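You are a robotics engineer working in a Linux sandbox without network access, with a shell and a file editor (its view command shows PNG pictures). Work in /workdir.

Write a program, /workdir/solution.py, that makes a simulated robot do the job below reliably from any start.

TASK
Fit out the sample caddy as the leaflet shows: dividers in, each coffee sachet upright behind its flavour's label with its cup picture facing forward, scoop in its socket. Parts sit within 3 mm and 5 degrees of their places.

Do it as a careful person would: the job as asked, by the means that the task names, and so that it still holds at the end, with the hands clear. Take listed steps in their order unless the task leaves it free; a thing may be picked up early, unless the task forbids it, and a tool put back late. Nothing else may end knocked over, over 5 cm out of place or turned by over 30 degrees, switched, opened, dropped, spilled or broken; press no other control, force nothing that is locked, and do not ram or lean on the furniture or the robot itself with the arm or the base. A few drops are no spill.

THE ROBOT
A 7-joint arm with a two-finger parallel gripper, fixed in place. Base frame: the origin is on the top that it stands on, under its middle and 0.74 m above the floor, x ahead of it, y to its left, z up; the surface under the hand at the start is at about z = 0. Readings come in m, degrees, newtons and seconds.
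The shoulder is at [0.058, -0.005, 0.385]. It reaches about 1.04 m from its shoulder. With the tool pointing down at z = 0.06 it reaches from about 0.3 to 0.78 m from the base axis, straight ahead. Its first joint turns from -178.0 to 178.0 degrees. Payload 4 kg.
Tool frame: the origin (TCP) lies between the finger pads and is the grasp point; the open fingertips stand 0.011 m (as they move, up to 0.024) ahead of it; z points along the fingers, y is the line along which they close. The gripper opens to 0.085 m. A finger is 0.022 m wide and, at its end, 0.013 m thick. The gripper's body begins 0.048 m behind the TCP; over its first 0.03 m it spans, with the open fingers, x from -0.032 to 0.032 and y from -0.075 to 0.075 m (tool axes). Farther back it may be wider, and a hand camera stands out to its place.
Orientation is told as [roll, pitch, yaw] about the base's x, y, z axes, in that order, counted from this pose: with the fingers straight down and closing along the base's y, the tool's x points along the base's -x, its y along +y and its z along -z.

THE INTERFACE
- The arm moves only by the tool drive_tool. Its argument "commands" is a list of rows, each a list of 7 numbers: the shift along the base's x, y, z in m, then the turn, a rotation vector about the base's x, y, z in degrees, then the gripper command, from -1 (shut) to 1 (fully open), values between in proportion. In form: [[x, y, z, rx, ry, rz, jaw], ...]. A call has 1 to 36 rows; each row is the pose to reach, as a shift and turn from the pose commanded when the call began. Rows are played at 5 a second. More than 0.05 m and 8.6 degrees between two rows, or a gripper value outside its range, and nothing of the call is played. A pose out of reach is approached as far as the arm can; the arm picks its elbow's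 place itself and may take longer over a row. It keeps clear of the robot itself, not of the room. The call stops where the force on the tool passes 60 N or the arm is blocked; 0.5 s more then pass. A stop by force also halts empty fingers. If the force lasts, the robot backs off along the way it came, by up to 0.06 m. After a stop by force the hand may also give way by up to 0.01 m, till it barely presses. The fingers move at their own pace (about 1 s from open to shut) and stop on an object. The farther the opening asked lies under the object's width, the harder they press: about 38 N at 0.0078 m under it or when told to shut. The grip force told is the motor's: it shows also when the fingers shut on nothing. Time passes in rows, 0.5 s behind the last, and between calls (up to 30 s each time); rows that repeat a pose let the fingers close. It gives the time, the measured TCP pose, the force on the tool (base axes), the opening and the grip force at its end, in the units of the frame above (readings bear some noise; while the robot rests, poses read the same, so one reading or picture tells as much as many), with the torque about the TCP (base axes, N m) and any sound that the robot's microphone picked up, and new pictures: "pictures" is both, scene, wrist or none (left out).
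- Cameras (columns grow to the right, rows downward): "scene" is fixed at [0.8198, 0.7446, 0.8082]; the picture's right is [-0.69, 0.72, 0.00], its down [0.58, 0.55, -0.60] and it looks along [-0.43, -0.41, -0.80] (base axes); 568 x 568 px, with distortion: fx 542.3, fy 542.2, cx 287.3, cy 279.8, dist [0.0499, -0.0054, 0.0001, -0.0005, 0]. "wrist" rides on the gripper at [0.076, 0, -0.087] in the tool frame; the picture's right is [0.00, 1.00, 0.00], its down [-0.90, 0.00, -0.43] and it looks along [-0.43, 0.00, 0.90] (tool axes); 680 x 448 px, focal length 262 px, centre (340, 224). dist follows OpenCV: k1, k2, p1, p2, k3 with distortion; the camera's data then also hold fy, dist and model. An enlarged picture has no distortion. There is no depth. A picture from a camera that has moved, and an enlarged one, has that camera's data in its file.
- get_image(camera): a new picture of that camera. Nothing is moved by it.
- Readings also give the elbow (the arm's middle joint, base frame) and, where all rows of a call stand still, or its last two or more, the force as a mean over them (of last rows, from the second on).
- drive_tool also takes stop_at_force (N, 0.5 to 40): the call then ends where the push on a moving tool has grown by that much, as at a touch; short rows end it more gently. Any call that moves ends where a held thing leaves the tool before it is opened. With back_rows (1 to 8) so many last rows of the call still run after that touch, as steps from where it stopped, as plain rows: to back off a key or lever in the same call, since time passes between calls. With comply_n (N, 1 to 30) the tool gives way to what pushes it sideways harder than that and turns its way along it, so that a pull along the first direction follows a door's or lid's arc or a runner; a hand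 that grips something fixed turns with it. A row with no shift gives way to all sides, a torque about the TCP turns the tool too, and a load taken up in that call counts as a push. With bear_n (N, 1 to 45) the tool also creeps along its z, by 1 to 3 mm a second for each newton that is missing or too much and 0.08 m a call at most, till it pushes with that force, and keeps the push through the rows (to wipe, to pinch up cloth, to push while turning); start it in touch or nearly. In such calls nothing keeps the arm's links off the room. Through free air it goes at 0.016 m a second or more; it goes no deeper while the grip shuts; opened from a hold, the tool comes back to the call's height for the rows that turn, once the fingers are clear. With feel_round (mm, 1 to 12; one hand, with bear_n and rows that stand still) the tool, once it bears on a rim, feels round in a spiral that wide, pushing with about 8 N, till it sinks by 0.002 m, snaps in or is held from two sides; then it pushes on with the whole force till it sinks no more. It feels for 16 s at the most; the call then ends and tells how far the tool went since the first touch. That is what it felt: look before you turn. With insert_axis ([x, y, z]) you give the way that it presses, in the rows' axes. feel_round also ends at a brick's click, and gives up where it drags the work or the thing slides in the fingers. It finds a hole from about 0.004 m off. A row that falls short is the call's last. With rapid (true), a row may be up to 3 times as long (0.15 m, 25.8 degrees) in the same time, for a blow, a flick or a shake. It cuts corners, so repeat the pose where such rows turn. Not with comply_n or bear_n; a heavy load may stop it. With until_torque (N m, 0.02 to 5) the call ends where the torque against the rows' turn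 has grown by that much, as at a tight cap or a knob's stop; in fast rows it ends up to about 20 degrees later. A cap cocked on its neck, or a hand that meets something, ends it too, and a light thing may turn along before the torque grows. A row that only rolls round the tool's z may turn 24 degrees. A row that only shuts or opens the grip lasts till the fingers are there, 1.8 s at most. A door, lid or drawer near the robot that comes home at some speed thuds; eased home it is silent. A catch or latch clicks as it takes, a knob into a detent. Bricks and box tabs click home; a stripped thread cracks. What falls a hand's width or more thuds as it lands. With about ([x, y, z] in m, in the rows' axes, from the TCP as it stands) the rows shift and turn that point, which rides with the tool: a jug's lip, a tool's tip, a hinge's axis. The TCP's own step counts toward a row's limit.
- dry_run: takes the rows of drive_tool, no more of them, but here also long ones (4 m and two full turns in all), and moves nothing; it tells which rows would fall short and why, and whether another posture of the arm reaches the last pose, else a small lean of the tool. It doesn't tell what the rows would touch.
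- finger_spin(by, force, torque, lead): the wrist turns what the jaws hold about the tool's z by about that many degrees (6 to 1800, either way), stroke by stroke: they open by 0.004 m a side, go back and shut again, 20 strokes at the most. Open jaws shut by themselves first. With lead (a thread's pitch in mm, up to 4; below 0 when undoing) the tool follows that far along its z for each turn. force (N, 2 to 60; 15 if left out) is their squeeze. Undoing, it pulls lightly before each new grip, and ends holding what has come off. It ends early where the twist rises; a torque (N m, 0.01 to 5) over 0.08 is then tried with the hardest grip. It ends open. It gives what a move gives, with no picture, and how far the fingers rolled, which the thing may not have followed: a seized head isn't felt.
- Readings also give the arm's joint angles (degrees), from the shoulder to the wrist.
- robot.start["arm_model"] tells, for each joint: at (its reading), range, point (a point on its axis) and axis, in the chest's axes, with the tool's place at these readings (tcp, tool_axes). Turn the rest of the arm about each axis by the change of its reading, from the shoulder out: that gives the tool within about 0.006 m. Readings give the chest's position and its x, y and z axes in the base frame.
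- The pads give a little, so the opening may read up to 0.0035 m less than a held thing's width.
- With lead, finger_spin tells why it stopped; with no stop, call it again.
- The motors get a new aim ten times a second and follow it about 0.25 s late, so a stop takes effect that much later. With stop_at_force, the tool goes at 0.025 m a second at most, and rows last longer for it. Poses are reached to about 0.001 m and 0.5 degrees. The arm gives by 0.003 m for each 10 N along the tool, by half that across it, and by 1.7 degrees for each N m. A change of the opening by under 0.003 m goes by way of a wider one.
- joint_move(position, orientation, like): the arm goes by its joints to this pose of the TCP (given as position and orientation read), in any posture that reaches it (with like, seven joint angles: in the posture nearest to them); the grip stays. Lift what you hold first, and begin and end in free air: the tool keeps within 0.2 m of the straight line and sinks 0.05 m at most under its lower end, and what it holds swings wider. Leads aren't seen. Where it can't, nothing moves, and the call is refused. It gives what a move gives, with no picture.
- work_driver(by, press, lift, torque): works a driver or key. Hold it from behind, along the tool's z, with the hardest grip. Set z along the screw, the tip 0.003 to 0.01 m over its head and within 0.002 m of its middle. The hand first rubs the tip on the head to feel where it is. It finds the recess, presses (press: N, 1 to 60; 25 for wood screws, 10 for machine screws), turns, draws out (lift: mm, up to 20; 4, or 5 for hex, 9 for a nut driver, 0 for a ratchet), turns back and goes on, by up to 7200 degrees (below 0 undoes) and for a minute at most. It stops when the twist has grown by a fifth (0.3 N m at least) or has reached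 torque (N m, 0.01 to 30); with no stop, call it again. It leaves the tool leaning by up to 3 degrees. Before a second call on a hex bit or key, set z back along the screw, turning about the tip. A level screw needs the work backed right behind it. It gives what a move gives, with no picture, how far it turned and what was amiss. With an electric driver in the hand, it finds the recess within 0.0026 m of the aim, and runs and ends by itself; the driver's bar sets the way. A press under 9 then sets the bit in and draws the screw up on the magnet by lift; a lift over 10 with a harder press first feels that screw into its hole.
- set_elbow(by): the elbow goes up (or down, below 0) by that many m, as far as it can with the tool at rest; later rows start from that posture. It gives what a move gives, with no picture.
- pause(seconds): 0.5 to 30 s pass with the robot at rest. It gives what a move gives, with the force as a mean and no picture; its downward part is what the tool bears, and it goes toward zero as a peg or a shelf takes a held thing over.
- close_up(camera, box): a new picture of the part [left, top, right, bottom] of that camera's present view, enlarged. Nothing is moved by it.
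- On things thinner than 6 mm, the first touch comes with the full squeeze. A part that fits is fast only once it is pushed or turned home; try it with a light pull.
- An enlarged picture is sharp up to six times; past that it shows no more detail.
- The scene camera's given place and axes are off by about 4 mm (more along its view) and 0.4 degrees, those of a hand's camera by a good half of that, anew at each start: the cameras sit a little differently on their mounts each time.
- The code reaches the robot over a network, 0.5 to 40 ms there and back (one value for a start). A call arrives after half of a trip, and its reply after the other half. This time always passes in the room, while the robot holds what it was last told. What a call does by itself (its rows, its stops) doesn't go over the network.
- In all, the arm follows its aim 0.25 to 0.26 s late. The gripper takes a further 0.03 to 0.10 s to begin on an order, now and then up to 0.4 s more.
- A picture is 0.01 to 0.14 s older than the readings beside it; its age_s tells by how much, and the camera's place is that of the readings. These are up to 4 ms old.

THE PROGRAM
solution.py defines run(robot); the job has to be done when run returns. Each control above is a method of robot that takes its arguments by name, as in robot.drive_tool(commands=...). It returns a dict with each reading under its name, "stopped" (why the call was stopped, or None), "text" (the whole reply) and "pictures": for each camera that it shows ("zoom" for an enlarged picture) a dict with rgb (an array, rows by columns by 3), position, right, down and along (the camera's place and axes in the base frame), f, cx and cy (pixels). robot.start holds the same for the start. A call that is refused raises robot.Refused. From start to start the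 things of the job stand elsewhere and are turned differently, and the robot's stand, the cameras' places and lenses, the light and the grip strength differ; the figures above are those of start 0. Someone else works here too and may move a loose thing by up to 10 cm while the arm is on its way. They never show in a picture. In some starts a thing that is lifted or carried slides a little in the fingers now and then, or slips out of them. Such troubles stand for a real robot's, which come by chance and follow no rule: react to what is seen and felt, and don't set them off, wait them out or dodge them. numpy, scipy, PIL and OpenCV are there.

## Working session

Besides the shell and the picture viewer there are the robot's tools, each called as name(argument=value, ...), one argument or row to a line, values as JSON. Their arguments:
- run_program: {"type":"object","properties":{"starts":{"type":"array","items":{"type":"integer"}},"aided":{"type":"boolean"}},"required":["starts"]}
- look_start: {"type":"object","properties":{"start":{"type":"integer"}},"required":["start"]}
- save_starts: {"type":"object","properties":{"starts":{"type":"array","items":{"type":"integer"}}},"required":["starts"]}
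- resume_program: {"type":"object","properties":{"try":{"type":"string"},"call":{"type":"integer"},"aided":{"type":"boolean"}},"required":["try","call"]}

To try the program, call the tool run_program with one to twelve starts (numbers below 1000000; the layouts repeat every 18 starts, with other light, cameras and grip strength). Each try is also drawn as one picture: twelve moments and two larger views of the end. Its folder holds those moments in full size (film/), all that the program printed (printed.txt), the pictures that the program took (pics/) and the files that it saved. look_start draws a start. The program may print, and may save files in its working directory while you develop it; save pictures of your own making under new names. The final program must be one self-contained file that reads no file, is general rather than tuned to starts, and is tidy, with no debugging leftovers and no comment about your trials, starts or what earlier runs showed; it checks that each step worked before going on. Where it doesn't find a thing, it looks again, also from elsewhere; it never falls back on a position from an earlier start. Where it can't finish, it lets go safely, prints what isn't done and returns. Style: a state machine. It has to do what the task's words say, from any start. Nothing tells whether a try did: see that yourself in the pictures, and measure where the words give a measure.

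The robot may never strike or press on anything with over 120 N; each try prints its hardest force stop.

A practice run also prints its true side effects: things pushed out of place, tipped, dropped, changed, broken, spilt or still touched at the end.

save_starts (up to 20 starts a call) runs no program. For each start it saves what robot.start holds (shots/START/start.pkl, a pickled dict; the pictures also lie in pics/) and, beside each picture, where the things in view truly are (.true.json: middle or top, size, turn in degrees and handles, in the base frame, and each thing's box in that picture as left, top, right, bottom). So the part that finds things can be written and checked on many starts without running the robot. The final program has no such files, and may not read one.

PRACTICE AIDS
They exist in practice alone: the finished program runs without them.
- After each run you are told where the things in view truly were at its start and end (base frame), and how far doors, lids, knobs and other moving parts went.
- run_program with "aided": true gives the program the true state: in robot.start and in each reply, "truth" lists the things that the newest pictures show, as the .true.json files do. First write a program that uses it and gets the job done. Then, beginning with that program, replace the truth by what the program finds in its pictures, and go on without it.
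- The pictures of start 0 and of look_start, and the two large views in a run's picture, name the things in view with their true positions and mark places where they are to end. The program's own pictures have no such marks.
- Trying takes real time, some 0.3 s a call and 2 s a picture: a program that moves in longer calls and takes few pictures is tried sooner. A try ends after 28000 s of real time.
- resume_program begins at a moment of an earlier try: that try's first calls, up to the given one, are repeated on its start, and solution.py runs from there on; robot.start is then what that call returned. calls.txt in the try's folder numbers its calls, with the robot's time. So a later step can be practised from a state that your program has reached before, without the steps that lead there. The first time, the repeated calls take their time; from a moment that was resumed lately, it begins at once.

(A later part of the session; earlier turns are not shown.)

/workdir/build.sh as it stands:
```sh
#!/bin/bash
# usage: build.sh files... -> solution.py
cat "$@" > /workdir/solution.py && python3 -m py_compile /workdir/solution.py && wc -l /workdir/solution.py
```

run_program(
  starts=[72,73,74,75,76],
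  aided=true,
)

```text
start 72: the program ran to its end; ended at 328 s after 187 calls; force stops 0; side effects: none; picture: runs/028_start72/film.png
truly, at the start (base frame, m): long divider middle [0.41, 0.295, 0.036], turned -180.0 degrees; long divider middle [0.41, 0.245, 0.036], turned -180.0 degrees; short divider middle [0.715, 0.43, 0.036], turned -90.0 degrees; short divider middle [0.715, 0.29, 0.036], turned -90.0 degrees; medium roast sachet middle [0.615, 0.25, 0.058], turned 180.0 degrees; medium roast sachet middle [0.195, 0.415, 0.058], turned 180.0 degrees; medium roast sachet middle [0.615, 0.415, 0.058], turned 0.0 degrees; chocolate sachet middle [0.615, 0.47, 0.058], turned 180.0 degrees; chocolate sachet middle [0.195, 0.36, 0.058], turned 0.0 degrees; chocolate sachet middle [0.615, 0.305, 0.058], turned 180.0 degrees; vanilla nut sachet middle [0.615, 0.36, 0.058], turned 180.0 degrees; vanilla nut sachet middle [0.195, 0.305, 0.058], turned 180.0 degrees; vanilla nut sachet middle [0.195, 0.47, 0.058], turned 180.0 degrees; coffee scoop middle [0.1, 0.407, 0.063], turned -180.0 degrees; caddy leaflet middle [0.43, 0.073, 0.133], turned 178.0 degrees; caddy board middle [0.41, 0.36, 0.019], turned -180.0 degrees
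truly, at the end (base frame, m): long divider middle [0.411, 0.271, 0.032], turned -180.0 degrees; long divider middle [0.41, 0.243, 0.036], turned -180.0 degrees; short divider middle [0.715, 0.428, 0.036], turned -90.0 degrees; short divider middle [0.753, 0.291, 0.01], turned -87.0 degrees; medium roast sachet middle [0.614, 0.251, 0.058], turned -180.0 degrees; medium roast sachet middle [0.195, 0.415, 0.058], turned -180.0 degrees; medium roast sachet middle [0.615, 0.415, 0.058], turned 0.0 degrees; chocolate sachet middle [0.615, 0.47, 0.058], turned -180.0 degrees; chocolate sachet middle [0.195, 0.36, 0.058], turned 0.0 degrees; chocolate sachet middle [0.547, 0.375, 0.049], turned -144.0 degrees; vanilla nut sachet middle [0.629, 0.387, 0.058], turned 175.0 degrees; vanilla nut sachet middle [0.195, 0.305, 0.058], turned -180.0 degrees; vanilla nut sachet middle [0.195, 0.47, 0.058], turned 180.0 degrees; coffee scoop middle [0.1, 0.407, 0.063], turned 178.0 degrees; sample caddy middle [0.399, 0.435, 0.034], turned -180.0 degrees; caddy board middle [0.41, 0.36, 0.019], turned -180.0 degrees

start 73: the program ran to its end; ended at 261 s after 159 calls; force stops 0; side effects: caddy scoop on the floor; picture: runs/028_start73/film.png
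truly, at the start (base frame, m): long divider middle [0.463, -0.046, 0.036], turned 135.0 degrees; long divider middle [0.428, -0.081, 0.036], turned 135.0 degrees; short divider middle [0.774, -0.166, 0.036], turned -135.0 degrees; short divider middle [0.675, -0.265, 0.036], turned -135.0 degrees; medium roast sachet middle [0.576, -0.223, 0.058], turned 135.0 degrees; medium roast sachet middle [0.396, 0.191, 0.058], turned 135.0 degrees; medium roast sachet middle [0.693, -0.106, 0.058], turned -45.0 degrees; chocolate sachet middle [0.732, -0.067, 0.058], turned 135.0 degrees; chocolate sachet middle [0.357, 0.152, 0.058], turned -45.0 degrees; chocolate sachet middle [0.615, -0.184, 0.058], turned 135.0 degrees; vanilla nut sachet middle [0.654, -0.145, 0.058], turned 135.0 degrees; vanilla nut sachet middle [0.318, 0.113, 0.058], turned 135.0 degrees; vanilla nut sachet middle [0.435, 0.23, 0.058], turned 135.0 degrees; coffee scoop middle [0.323, 0.253, 0.063], turned 135.0 degrees; caddy leaflet middle [0.333, -0.283, 0.133], turned 147.0 degrees; caddy board middle [0.509, 0.0, 0.019], turned 135.0 degrees
truly, at the end (base frame, m): long divider middle [0.445, -0.061, 0.032], turned 135.0 degrees; long divider middle [0.426, -0.083, 0.036], turned 135.0 degrees; short divider middle [0.796, -0.187, 0.018], turned -137.0 degrees; short divider middle [0.677, -0.264, 0.036], turned -135.0 degrees; medium roast sachet middle [0.54, -0.248, 0.024], turned 145.0 degrees; medium roast sachet middle [0.396, 0.191, 0.058], turned 135.0 degrees; medium roast sachet middle [0.693, -0.106, 0.058], turned -45.0 degrees; chocolate sachet middle [0.733, -0.069, 0.058], turned 135.0 degrees; chocolate sachet middle [0.357, 0.152, 0.058], turned -45.0 degrees; chocolate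 sachet middle [0.615, -0.183, 0.058], turned 132.0 degrees; vanilla nut sachet middle [0.655, -0.147, 0.058], turned 135.0 degrees; vanilla nut sachet middle [0.318, 0.113, 0.058], turned 135.0 degrees; vanilla nut sachet middle [0.435, 0.23, 0.058], turned 135.0 degrees; sample caddy middle [0.554, 0.061, 0.034], turned 135.0 degrees; caddy board middle [0.509, 0.0, 0.019], turned 135.0 degrees

start 74: the program ran to its end; ended at 247 s after 158 calls; force stops 0; side effects: none; picture: runs/028_start74/film.png
truly, at the start (base frame, m): long divider middle [0.295, 0.44, 0.036], turned 90.0 degrees; long divider middle [0.245, 0.44, 0.036], turned 90.0 degrees; short divider middle [0.43, 0.135, 0.036], turned -180.0 degrees; short divider middle [0.29, 0.135, 0.036], turned -180.0 degrees; medium roast sachet middle [0.25, 0.235, 0.058], turned 90.0 degrees; medium roast sachet middle [0.415, 0.655, 0.058], turned 90.0 degrees; medium roast sachet middle [0.415, 0.235, 0.058], turned -90.0 degrees; chocolate sachet middle [0.47, 0.235, 0.058], turned 90.0 degrees; chocolate sachet middle [0.36, 0.655, 0.058], turned -90.0 degrees; chocolate sachet middle [0.305, 0.235, 0.058], turned 90.0 degrees; vanilla nut sachet middle [0.36, 0.235, 0.058], turned 90.0 degrees; vanilla nut sachet middle [0.305, 0.655, 0.058], turned 90.0 degrees; vanilla nut sachet middle [0.47, 0.655, 0.058], turned 90.0 degrees; coffee scoop middle [0.407, 0.75, 0.063], turned 90.0 degrees; sample caddy middle [0.435, 0.451, 0.034], turned 90.0 degrees; caddy board middle [0.36, 0.44, 0.019], turned 90.0 degrees
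truly, at the end (base frame, m): long divider middle [0.295, 0.437, 0.036], turned 90.0 degrees; long divider middle [0.245, 0.44, 0.036], turned 90.0 degrees; short divider middle [0.429, 0.136, 0.036], turned -180.0 degrees; short divider middle [0.288, 0.135, 0.036], turned 180.0 degrees; medium roast sachet middle [0.277, 0.255, 0.058], turned 90.0 degrees; medium roast sachet middle [0.415, 0.655, 0.058], turned 89.0 degrees; medium roast sachet middle [0.415, 0.235, 0.058], turned -90.0 degrees; chocolate sachet middle [0.469, 0.238, 0.058], turned 90.0 degrees; chocolate sachet middle [0.365, 0.655, 0.059], turned -90.0 degrees; chocolate sachet middle [0.305, 0.235, 0.058], turned 90.0 degrees; vanilla nut sachet middle [0.36, 0.235, 0.058], turned 90.0 degrees; vanilla nut sachet middle [0.343, 0.652, 0.071], turned 90.0 degrees; vanilla nut sachet middle [0.469, 0.655, 0.058], turned 90.0 degrees; coffee scoop middle [0.44, 0.669, 0.02], turned 102.0 degrees; sample caddy middle [0.435, 0.451, 0.034], turned 90.0 degrees; caddy board middle [0.36, 0.44, 0.019], turned 90.0 degrees

start 75: the program ran to its end; ended at 262 s after 159 calls; force stops 0; side effects: none; picture: runs/028_start75/film.png
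truly, at the start (base frame, m): long divider middle [0.41, 0.295, 0.036], turned 180.0 degrees; long divider middle [0.41, 0.245, 0.036], turned 180.0 degrees; short divider middle [0.715, 0.43, 0.036], turned -90.0 degrees; short divider middle [0.715, 0.29, 0.036], turned -90.0 degrees; medium roast sachet middle [0.615, 0.25, 0.058], turned 180.0 degrees; medium roast sachet middle [0.195, 0.415, 0.058], turned 180.0 degrees; medium roast sachet middle [0.615, 0.415, 0.058], turned 0.0 degrees; chocolate sachet middle [0.615, 0.47, 0.058], turned 180.0 degrees; chocolate sachet middle [0.195, 0.36, 0.058], turned 0.0 degrees; chocolate sachet middle [0.615, 0.305, 0.058], turned 180.0 degrees; vanilla nut sachet middle [0.615, 0.36, 0.058], turned 180.0 degrees; vanilla nut sachet middle [0.195, 0.305, 0.058], turned 180.0 degrees; vanilla nut sachet middle [0.195, 0.47, 0.058], turned 180.0 degrees; coffee scoop middle [0.1, 0.407, 0.063], turned 180.0 degrees; burp cloth middle [-0.073, 0.392, 0.019]; sample caddy middle [0.399, 0.435, 0.034], turned 180.0 degrees
truly, at the end (base frame, m): long divider middle [0.409, 0.284, 0.045], turned -180.0 degrees; long divider middle [0.41, 0.244, 0.036], turned -180.0 degrees; short divider middle [0.715, 0.434, 0.036], turned -90.0 degrees; short divider middle [0.711, 0.214, 0.01], turned 143.0 degrees; medium roast sachet middle [0.613, 0.178, 0.012], turned -179.0 degrees; medium roast sachet middle [0.195, 0.414, 0.058], turned 180.0 degrees; medium roast sachet middle [0.615, 0.415, 0.058], turned 0.0 degrees; chocolate sachet middle [0.615, 0.47, 0.058], turned -180.0 degrees; chocolate sachet middle [0.195, 0.359, 0.058], turned 0.0 degrees; chocolate sachet middle [0.616, 0.304, 0.058], turned -180.0 degrees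; vanilla nut sachet middle [0.536, 0.328, 0.035], turned 164.0 degrees; vanilla nut sachet middle [0.195, 0.304, 0.058], turned -180.0 degrees; vanilla nut sachet middle [0.195, 0.469, 0.058], turned 180.0 degrees; coffee scoop middle [0.128, 0.446, 0.014], turned -1.0 degrees; sample caddy middle [0.399, 0.434, 0.034], turned -180.0 degrees; caddy board middle [0.41, 0.359, 0.019], turned -180.0 degrees

start 76: the program ran to its end; ended at 334 s after 193 calls; force stops 0; side effects: none; picture: runs/028_start76/film.png
truly, at the start (base frame, m): long divider middle [0.36, 0.295, 0.036], turned 180.0 degrees; long divider middle [0.36, 0.245, 0.036], turned 180.0 degrees; short divider middle [0.665, 0.43, 0.036], turned -90.0 degrees; short divider middle [0.665, 0.29, 0.036], turned -90.0 degrees; medium roast sachet middle [0.565, 0.25, 0.058], turned 180.0 degrees; medium roast sachet middle [0.145, 0.415, 0.058], turned 180.0 degrees; medium roast sachet middle [0.565, 0.415, 0.058], turned 0.0 degrees; chocolate sachet middle [0.565, 0.47, 0.058], turned 180.0 degrees; chocolate sachet middle [0.145, 0.36, 0.058], turned 0.0 degrees; chocolate sachet middle [0.565, 0.305, 0.058], turned 180.0 degrees; vanilla nut sachet middle [0.565, 0.36, 0.058], turned 180.0 degrees; vanilla nut sachet middle [0.145, 0.305, 0.058], turned 180.0 degrees; vanilla nut sachet middle [0.145, 0.47, 0.058], turned 180.0 degrees; coffee scoop middle [0.05, 0.407, 0.063], turned 180.0 degrees; caddy leaflet middle [0.358, -0.015, 0.133], turned -178.0 degrees; caddy board middle [0.36, 0.36, 0.019], turned 180.0 degrees
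truly, at the end (base frame, m): long divider middle [0.357, 0.321, 0.019], turned 179.0 degrees; long divider middle [0.36, 0.245, 0.036], turned 180.0 degrees; short divider middle [0.624, 0.418, 0.044], turned 84.0 degrees; short divider middle [0.707, 0.317, 0.014], turned -116.0 degrees; medium roast sachet middle [0.564, 0.249, 0.058], turned 180.0 degrees; medium roast sachet middle [0.145, 0.415, 0.058], turned 180.0 degrees; medium roast sachet middle [0.565, 0.415, 0.058], turned 0.0 degrees; chocolate sachet middle [0.565, 0.47, 0.058], turned 180.0 degrees; chocolate sachet middle [0.145, 0.36, 0.058], turned 0.0 degrees; chocolate sachet middle [0.601, 0.321, 0.065], turned 169.0 degrees; vanilla nut sachet middle [0.403, 0.344, 0.021], turned 90.0 degrees; vanilla nut sachet middle [0.145, 0.305, 0.058], turned 180.0 degrees; vanilla nut sachet middle [0.145, 0.47, 0.058], turned 180.0 degrees; coffee scoop middle [0.05, 0.407, 0.063], turned 173.0 degrees; sample caddy middle [0.349, 0.435, 0.034], turned 180.0 degrees; caddy board middle [0.36, 0.36, 0.019], turned 180.0 degrees
```

```bash
cd /workdir && grep -h "DROP\|Traceback\|Error" runs/028*/log.txt | sed 's/  */ /g; s/array//; s/\.//g'; echo "MODE=lambda rng:True" > z_mode.py; ./build.sh src/[a-i]_*.py z_drop.py z_mode.py z_dev.py
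```

```text
 DROP long divider [-3 67 37] -> (([-2, 91, 24]), 0, 69)
 DROP short divider [-303 72 27] -> (([-341, 73, 8]), 93, 107)
 DROP short divider [-307 -68 33] -> (([-306, -64, 28]), 90, 0)
 DROP medium roast sachet [-205 115 87] -> (([-205, 112, 50]), 0, 0)
 DROP chocolate sachet [-174 39 116] -> (([-141, -8, 53]), 0, 52)
 DROP vanilla nut sachet [-203 -13 42] -> (([-218, -25, 50]), -5, 0)
 DROP scoop [309 -48 20] -> (([311, -45, 55]), -2, 0)
 DROP long divider [ 2 64 61] -> (([ 2, 89, 24]), 0, 69)
 DROP short divider [-306 68 30] -> (([-305, 68, 28]), 90, 0)
 DROP short divider [-302 -71 40] -> (([-335, -70, 10]), 88, 107)
 DROP medium roast sachet [-204 107 81] -> (([-197, 154, 16]), 10, 114)
 DROP chocolate sachet [-206 -111 31] -> (([-206, -109, 50]), 0, 0)
 DROP vanilla nut sachet [-207 -1 25] -> (([-207, 1, 50]), 0, 0)
 DROP scoop [241 -60 121] -> (([ 188, -265, -739]), -10, 90)
 DROP long divider [-4 64 28] -> (([-5, 64, 28]), 0, 0)
 DROP short divider [-307 -71 31] -> (([-307, -70, 28]), 90, 0)
 DROP short divider [-307 72 29] -> (([-307, 71, 28]), 90, 0)
 DROP medium roast sachet [-187 82 113] -> (([-187, 82, 50]), 0, 0)
 DROP chocolate sachet [-206 -109 32] -> (([-204, -110, 50]), 0, 0)
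 DROP vanilla nut sachet [213 57 99] -> (([210, 16, 64]), 0, 36)
 DROP scoop [233 -63 121] -> (([227, -81, 12]), 12, 82)
 DROP long divider [ 1 62 38] -> (([ 2, 72, 37]), 0, 21)
 DROP short divider [-240 32 133] -> (([-300, 144, 2]), -37, 90)
 DROP short divider [-304 -75 30] -> (([-304, -76, 28]), 90, 0)
 DROP medium roast sachet [-205 105 86] -> (([-202, 180, 4]), 1, 103)
 DROP chocolate sachet [-206 54 43] -> (([-205, 53, 50]), 0, 0)
 DROP vanilla nut sachet [-135 -12 63] -> (([-125, 29, 27]), -17, 68)
 DROP scoop [313 -48 87] -> (([283, -87, 6]), 179, 85)
 DROP long divider [ 1 68 47] -> (([ 2, 39, 11]), -1, 107)
 DROP short divider [-243 35 113] -> (([-348, 45, 6]), 64, 75)
 DROP short divider [-161 -70 128] -> (([-265, -57, 36]), -96, 90)
 DROP medium roast sachet [-204 109 97] -> (([-204, 112, 50]), 0, 0)
 DROP chocolate sachet [-200 -112 29] -> (([-204, -111, 50]), 0, 0)
 DROP vanilla nut sachet [-136 -13 64] -> (([-43, 16, 14]), -90, 92)
 DROP scoop [311 -50 43] -> (([310, -46, 55]), -7, 0)
1513 /workdir/solution.py
```

```bash
cd /workdir && ls && wc -l src/*.py && ls runs | tail -20
```

```text
__pycache__
base.py
build.sh
calib0.py
dev.py
dev.sh
ex3.py
ex4.py
ex5.py
ex6.py
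ex7.py
ex8.py
ex9.py
explore1.py
explore2.py
lay.py
m_motion.py
mont.py
montage.py
mount0.npy
par.sh
pics
runs
shots
solution.py
src
src_v1
src_v2
start0
sum.sh
t_board.py
t_board2.py
t_check.py
t_find.py
t_kin.py
t_stock.py
tools.py
z_dev.py
z_drop.py
z_exp1.py
z_inj1.py
z_mode.py
z_peek.py
   88 src/a_geo.py
  109 src/c_view.py
   92 src/d_match.py
  148 src/e_arm.py
  149 src/f_shapes.py
  231 src/g_find.py
  179 src/h_plan.py
  421 src/i_task.py
 1417 total
023_start54
023_start61
024_start56
024_start57
025_start54
025_start58
025_start60
025_start62
026_start63
026_start64
026_start65
026_start69
026_start70
026_start77
027_start69
028_start72
028_start73
028_start74
028_start75
028_start76
```

```bash
cd /workdir && cat src/i_task.py
```

```text
# ---------------------------------------------------------------------------- the job

class State(Enum):
    LOCATE = auto()         # find the board
    SURVEY = auto()         # look over the whole board
    MEASURE = auto()        # measure the caddy and read its labels
    TAKE_STOCK = auto()     # find the parts that aren't in yet
    CHOOSE = auto()         # pick the next step and a part for it
    AIM = auto()            # look at that part closely
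    GRASP = auto()
    CARRY = auto()
    INSERT = auto()
    ADJUST = auto()         # shift a part that stands a little beside its seat
    RELEASE = auto()
    PRESS = auto()          # press a divider home
    CHECK = auto()          # see that the part sits where it should
    PUT_BACK = auto()
    LEAVE = auto()
    DONE = auto()


SURVEY_EYES = ((-320, 70), (-320, -110), (-130, -140), (130, -140), (320, -110), (320, 70), (130, 120), (-130, 120))
NUDGES = [side * step for step in (1.5 * Y, 2.5 * X, 5 * X, 3 * Y, 7.5 * X, 10 * X) for side in (1, -1)]
MAX_SURVEYS, MAX_TRIES = 16, 12


class Fitter:
    """The state machine. Each state is a method that returns the next state."""

    def __init__(self, robot):
        self.robot, self.arm = robot, Arm(robot)
        self.board = self.mat = self.caddy = self.job = self.plan = None
        self.hold = None            # the tool's pose in the frame of the held part
        self.mount, self.gain = np.eye(4), np.ones(3)
        self.jobs, self.loose, self.racks, self.views = [], [], [], []
        self.patterns = {}          # the lettering of each kind of sachet
        self.surveys, self.fresh = 0, False

    def run(self):
        state = State.LOCATE
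        while state is not State.DONE:
            try:
                state = getattr(self, state.name.lower())()
            except self.robot.Refused:
                state = State.DONE if state is State.LEAVE else State.LEAVE
        if not self.jobs:
            print("Not done: the caddy and its labels weren't found.")
        for job in self.jobs:
            if not job.done:
                print(f"Not done: {job.kind.name} in the {job.where}.")

    # ---- helpers

    def seated(self):
        return [Part(job.kind, self.caddy @ job.seat) for job in self.jobs if job.done]

    def room(self, without=None):
        parts = [part for part in self.loose + self.seated() if part is not without]
        return Room(self.board, self.mat, self.caddy, parts)

    def in_caddy(self, T):
        return distance_to(CADDY_SOLID, self.caddy, spot(T)) < 0

    def holding(self):
        return self.hold is not None and self.arm.width > 0.3 * self.plan.width

    def travel(self, goal):
        """Go to a tool pose over whatever is in the way."""
        arm, points = self.arm, hand_points(max(self.arm.opening, self.arm.width))
        if self.hold is not None:
            points = np.vstack([points, apply(inverse(self.hold), self.plan.part.kind.body)])
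        if arm.follow(journey(arm, self.room(), goal, points)) and arm.joints[5] > 0:
            return True
        if arm.stopped:
            return False
        return arm.unwind(goal) and arm.follow(journey(arm, self.room(), goal, points))

    def picture(self):
        view = self.arm.picture()
        view.place(self.mount)
        view.balance(self.gain)
        return view

    def look(self, eyes, subject, **options):
        self.travel(viewpoint(self.arm, self.room(), eyes, subject, **options))
        return self.picture()

    def look_at(self, kind, T, sides):
        """A picture from a little in front of a part (-1) or behind it (1)."""
        top = apply(T, grid([-kind.length / 2, kind.length / 2], [0], [kind.height]))
        subject = top if upright(T) else np.vstack([top, top - kind.height * T[:3, 2]])
        height = 115 + max(kind.length, 70) / 2
        aside = unit(np.cross(Z, T[:3, 0] + 1e-6 * X))
        return self.look([subject.mean(axis=0) + height * (Z + 0.3 * side * aside) for side in sides], subject)

    def rim_views(self, views, parts=()):
        """The views without the parts that may hide the caddy's rim."""
        lumps = [lump for part in [*self.seated(), *parts] if part.kind.height > RIM + 10 for lump in part.lumps()]
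        return [view.without(lump + 0.1 * (lump - lump.mean(axis=0)) for lump in lumps) for view in views]

    def caddy_in(self, view, parts=()):
        """The caddy's pose as this picture has it: the arm's readings drift a little from place to place."""
        caddy, _, agreeing = fit_rim(self.caddy, self.mount, self.rim_views([view], parts), False)
        return caddy if agreeing > 25 and norm(spot(caddy) - spot(self.caddy)) < 5 else self.caddy

    def back_off(self, by=35):
        self.arm.move(self.arm.mean @ pose(-by * Z), 15)

    def let_go(self):
        """Open the fingers a little and draw them back."""
        self.hold = None
        self.arm.grip(min(max(self.arm.opening, self.arm.width + 10), 85))
        self.back_off(40)

    # ---- finding

    def set_board(self, board):
        """Take this as the board's pose, turned to face the way that the caddy does."""
        front = board if self.caddy is None else self.caddy
        self.board = board @ turned(Z, 180 * (board[:3, 1] @ front[:3, 1] < 0))

    def locate(self):
        for bearing in (45, 0, 90, -45, None):
            self.views.append(View(self.robot.get_image(camera="scene")["pictures"]["scene"]))
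            board = find_board(self.views)
            if board is not None:
                self.set_board(board)
                return State.SURVEY
            if bearing is not None:
                self.arm.shift((380 - self.arm.at[2]) * Z)
                self.arm.move(tool_pose(spot(turned(Z, bearing), (480, 0, 380)), bearing, -20))
                self.views.append(self.picture())
        return State.LEAVE

    def survey(self):
        self.surveys += 1
        if self.surveys > MAX_SURVEYS:
            return State.LEAVE
        self.arm.shift(max(200 - self.arm.at[2], 0) * Z)
        self.arm.opening = 85
        stops = np.array(SURVEY_EYES) * (1, 0.9, 0.8)[(self.surveys - 1) % 3]
        first = norm(apply(self.board, np.column_stack([stops, np.full(len(stops), 300)])) - self.arm.at).argmin()
        self.views = [self.look([spot(self.board, (x, y, 335))], [spot(self.board, (0.85 * x, 0.25 * y, 60))])
                      for x, y in np.roll(stops, -first, axis=0)]
        return State.MEASURE

    def measure(self):
        self.gain = colour_gain(self.views, board_places(self.board, 10, -20))
        for view in self.views:
            view.balance(self.gain)
        value, board = fit_board(self.views)
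        if value < 0.07:
            return State.LOCATE
        shift, caddy = norm(spot(board) - spot(self.board)), find_caddy(board, self.views)
        self.caddy = self.caddy if caddy is None else caddy
        self.racks = self.racks if shift < 5 else []
        self.set_board(board)
        if caddy is None or shift > 40:
            return State.SURVEY
        yaw = heading(caddy[:3, 0])
        rim = apply(caddy, grid([-100, 100], [0], [RIM]))
        self.views += [self.look([spot(caddy, eye)], rim, yaws=yaw + np.array(turns)) for eye, turns in (
            ((-20, 0, 270), [0]), ((0, -130, 255), [-90, 90]), ((20, 0, 270), [180]))]
        self.caddy, self.mount, agreeing = fit_rim(caddy, self.mount, self.rim_views(self.views), not self.jobs)
        for view in self.views:
            view.place(self.mount)
        if not self.jobs:
            labels = read_labels(self.caddy, self.views[-2:-1])
            if labels is None or agreeing < 150:
                return State.SURVEY
            self.jobs = leaflet_steps(labels)
        return State.TAKE_STOCK

    def take_stock(self):
        wanted = Counter(job.kind for job in self.jobs if not job.done)
        self.loose = find_loose(wanted, self.board, self.caddy, self.views)
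        self.mat = open_mat(self.board, self.views, [part for part in self.loose if not upright(part.pose)])
        self.fresh = True
        return State.CHOOSE

    # ---- planning

    def stands(self, part, room):
        """Where a part can be stood for a new grip."""
        if part.kind is SCOOP:
            return self.caddy @ pose(SOCKET) @ turned(Z, np.arange(0, 360, 15))
        if part.kind.reversible:
            vacant = [rack.pose @ turned(Z, turn) for rack in self.racks for turn in (0, 180) if rack.kind is part.kind
                      and not any(overlap(rack, other) for other in self.loose if other is not part)]
            return np.reshape(vacant, (-1, 4, 4))
        return room.places_for(self.arm, part.kind, np.eye(4))

    def beds(self, part, room):
        """Where a lying part can be laid with space around it."""
        return room.places_for(self.arm, part.kind, max(part.kind.rests(False), key=lambda T: T[2] @ part.pose[2]))

    def way(self, part, room, detours):
        """The first move of the best way to the present job's seat, or None. On a detour a part is
        stood up for a new grip, or first laid where there is space for that."""
        kind, standing = part.kind, upright(part.pose)
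        if standing:
            seats = self.caddy @ self.job.seat @ turned(Z, [0, 180] if kind.reversible else [0])
            for plan in plans(self.arm, room, part, pinches(kind), seats):
                return replace(plan, final=True)
        for stand in (True, False)[:min(detours, 2 - standing)]:
            targets = self.stands(part, room) if stand else self.beds(part, room)
            for grasps in grips(part, stand):
                ways = (replace(plan, cost=plan.cost + onward.cost + 100)
                        for plan in plans(self.arm, room, part, grasps, targets)
                        if (onward := self.way(Part(kind, plan.target), room, 1 - stand)))
                if best := min(islice(ways, 8), key=lambda plan: plan.cost, default=None):
                    return best
        return None

    def choose(self):
        """Detours need the mat as it is now, so they are planned only on a fresh survey."""
        open_jobs = (job for job in self.jobs if not job.done and (job.tries < MAX_TRIES or job.kind not in SACHETS))
        self.job = next(open_jobs, None)
        if self.job is None or self.job.tries >= MAX_TRIES:
            return State.LEAVE
        parts = [part for part in self.loose if part.kind is self.job.kind]
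        for detours in (0, 2)[:1 + self.fresh]:
            ways = [plan for part in parts if (plan := self.way(part, self.room(part), detours))]
            if ways:
                self.plan = min(ways, key=lambda plan: plan.cost)
                self.job.tries += 1
                return State.AIM
        self.job.tries += 4 * self.fresh
        return State.SURVEY

    def aim(self):
        part = self.plan.part
        self.arm.opening = self.plan.opening
        views = []
        for sides in ((-1, 1), (1, -1)):
            views.append(self.look_at(part.kind, part.pose, sides))
            found = settle(part.kind, part.pose, views, 2)
            if quality(part.kind, found, views) > 0.4:
                part.pose = found
                if part.kind in SACHETS and unit(spot(inverse(found), views[-1].eye) - 80 * Z)[1] < -0.15:
                    self.patterns[part.kind] = lettering(found, views[-1])
                self.plan = self.way(part, self.room(part), 2)
                return State.GRASP if self.plan else State.CHOOSE
        return State.SURVEY

    # ---- handling

    def grasp(self):
        arm, plan = self.arm, self.plan
        tool = plan.part.pose @ plan.grasp
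        arm.opening = plan.opening
        if not self.travel(tool @ pose(-35 * Z)):
            return State.SURVEY
        for back, step in ((8, 10), (0, 3)):
            if not arm.move(tool @ pose(-back * Z), step, stop_at_force=3):
                break
        if norm(arm.at - spot(tool)) > 5:
            self.back_off()
            return State.SURVEY
        error = inverse(tool) @ arm.pose
        arm.grip(0)
        if not max(0.3 * plan.width, plan.width - 5) < arm.width < plan.width + 4:
            arm.opening = plan.opening
            self.let_go()
            return State.SURVEY
        self.hold = plan.grasp @ pose(spot(error) * [1, 0, 1], turn_of(error) * Y)
        self.loose.remove(plan.part)
        if upright(plan.part.pose) and not self.in_caddy(plan.part.pose):
            self.racks.append(plan.part)
        way = inverse(plan.part.pose) @ plan.target
        return State.ADJUST if norm(spot(way)) < 8 and norm(turn_of(way)) < 8 else State.CARRY

    def mouth(self):
        """How high the held part's foot is above its target when it enters the caddy or a rack."""
        if not self.in_caddy(self.plan.target):
            return RACK
        return SOCKET_TOP - FLOOR if self.job.kind is SCOOP else RIM - FLOOR if self.job.kind is LONG else LONG.height

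    def carry(self):
        self.arm.shift(40 * Z, 20)
        above = moved(self.plan.target, (self.mouth() + 40) * Z) @ self.hold
        arrived = self.holding() and self.travel(above)
        if not self.holding():
            self.let_go()
            return State.SURVEY
        return State.INSERT if arrived else State.PUT_BACK

    def height(self):
        """How high the held part is above its target."""
        return (self.arm.pose @ inverse(self.hold))[2, 3] - self.plan.target[2, 3]

    def line_up(self, target):
        """Bring the held part to this pose. The arm turns in coarse steps, so a long part may need a few goes."""
        goal = target @ self.hold
        self.arm.move(goal, 8, stop_at_force=3)
        for _ in range(5):
            if self.arm.stopped or abs(turn_of(self.arm.pose @ inverse(goal))[2]) * self.plan.part.kind.length < 35:
                break
            self.arm.follow([goal @ turned(Z, 2), goal])

    def lower(self, foot, force, *legs):
        """Lower the held part toward this place of its foot, in legs of (height, step), till it touches."""
        for height, step in legs:
            shift = foot + height * Z - spot(self.arm.mean @ inverse(self.hold))
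            if not self.arm.shift(shift, step, stop_at_force=force):
                break

    def feel_in(self, aim, top, mouth):
        """Lower the held part from the height top, giving way to the bevels that guide it. A part that meets
        the rim with one end would turn in the fingers: returns which end that is (-1 or 1), else 0."""
        arm, inside = self.arm, 0.7 * mouth
        self.lower(spot(aim), 1.5, (min(top - 4, mouth + 12), 8), (inside - 1, 1.5))
        while self.height() > inside:
            if not arm.shift(0.3 * arm.force * [1, 1, 0] - 1.3 * Z) or not self.holding():
                return 0
            tipping = (arm.torque + np.cross(arm.at - spot(arm.pose @ inverse(self.hold)), arm.force)) @ aim[:3, 1]
            if abs(tipping) > 140:
                return -np.sign(tipping)
            if arm.force[2] > 5:
                return 0
        foot = spot(arm.mean @ inverse(self.hold)) * [1, 1, 0] + aim[2, 3] * Z
        self.lower(foot, 6 if self.job.kind is LONG else 3, (12, 8), (-4, 3))
        return 0

    def insert(self):
        target, mouth = self.plan.target, self.mouth()
        self.line_up(moved(target, (mouth + 27) * Z))
        if self.in_caddy(target):
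            view = self.picture()
            if caddy_gone(self.caddy, self.rim_views([view])):
                return State.PUT_BACK
            target = self.caddy_in(view) @ inverse(self.caddy) @ target
        aim, top, nudges = target, mouth + 20, cycle(NUDGES)
        for _ in range(16):
            self.line_up(moved(aim, top * Z))
            end = self.feel_in(aim, top, mouth)
            if not self.holding():
                self.let_go()
                return State.CHECK if self.plan.final else State.SURVEY
            if self.height() < (14 if self.job.kind is LONG else 0.55 * mouth):
                return State.RELEASE
            top = max(self.height() + 8, mouth + 12)
            self.arm.shift((top - self.height()) * Z, 8)
            if end:
                aim = target = aim @ pose(-2 * end * X)
            else:
                aim = target @ pose(next(nudges))
        return State.PUT_BACK

    def adjust(self):
        self.arm.shift(5 * Z, 3)
        self.lower(spot(self.plan.target), 3, (5, 1), (-4, 3))
        return State.RELEASE

    def release(self):
        plan, proud = self.plan, self.height() > 3
        self.let_go()
        if plan.final:
            return State.PRESS if proud and plan.part.kind.reversible else State.CHECK
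        self.loose.append(Part(plan.part.kind, plan.target))
        return State.SURVEY if plan.target is plan.part.pose else State.CHOOSE

    def press(self):
        """Press with the shut fingertips, which also tells whether the divider is home. If not, take it out."""
        arm, kind, seat = self.arm, self.job.kind, self.plan.target
        arm.grip(0)
        tool = seat @ self.plan.grasp
        tool = moved(tool, (spot(seat)[2] + kind.height - apply(tool, hand_points(0))[:, 2].min()) * Z)
        arm.move(moved(tool, -4 * Z), 5, stop_at_force=6)
        proud = arm.at[2] - tool[2, 3]
        arm.shift(25 * Z, 15)
        if proud > 4:
            part = Part(kind, moved(seat, proud * Z))
            for self.plan in plans(arm, self.room(), part, pinches(kind), self.stands(part, self.room())):
                self.loose.append(part)
                return State.GRASP
        return State.CHECK

    def check(self):
        job, seat = self.job, self.caddy @ self.job.seat
        self.arm.opening = 24
        for side in (-1, -1.6, 1):
            view = self.look_at(job.kind, seat, [side])
            seat = self.caddy_in(view, [Part(job.kind, seat)]) @ job.seat
            if (found := seen_at(job.kind, seat, [view])) is not None:
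                break
        else:
            return State.SURVEY
        if job.kind in self.patterns and job.tries < MAX_TRIES:
            found = found @ pose(-spot(inverse(seat) @ found)[0] * X)
            part = Part(job.kind, found @ pose((offset_by_lettering(found, view, self.patterns[job.kind]) or 0) * X))
            if norm(spot(part.pose) - spot(seat)) > 2.2:
                for plan in plans(self.arm, self.room(), part, replace(pinches(job.kind), opening=14), seat[None]):
                    self.plan, job.tries = replace(plan, final=True), job.tries + 3
                    self.loose.append(part)
                    return State.GRASP
        job.done, self.fresh = True, False
        return State.CHOOSE

    def put_back(self):
        """Bring the held part back to where it came from; if that fails too, set it down where it is."""
        plan = self.plan
        if plan.target is not plan.part.pose:
            plan.target, plan.final = plan.part.pose, False
            return State.CARRY
        self.set_down()
        return State.SURVEY

    def set_down(self):
        self.arm.shift((BOARD_TOP - self.arm.at[2]) * Z, 8, stop_at_force=3)
        self.let_go()

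    def leave(self):
        if self.holding():
            self.set_down()
        self.arm.shift(max(260 - self.arm.at[2], 0) * Z)
        return State.DONE


def run(robot):
    Fitter(robot).run()
```

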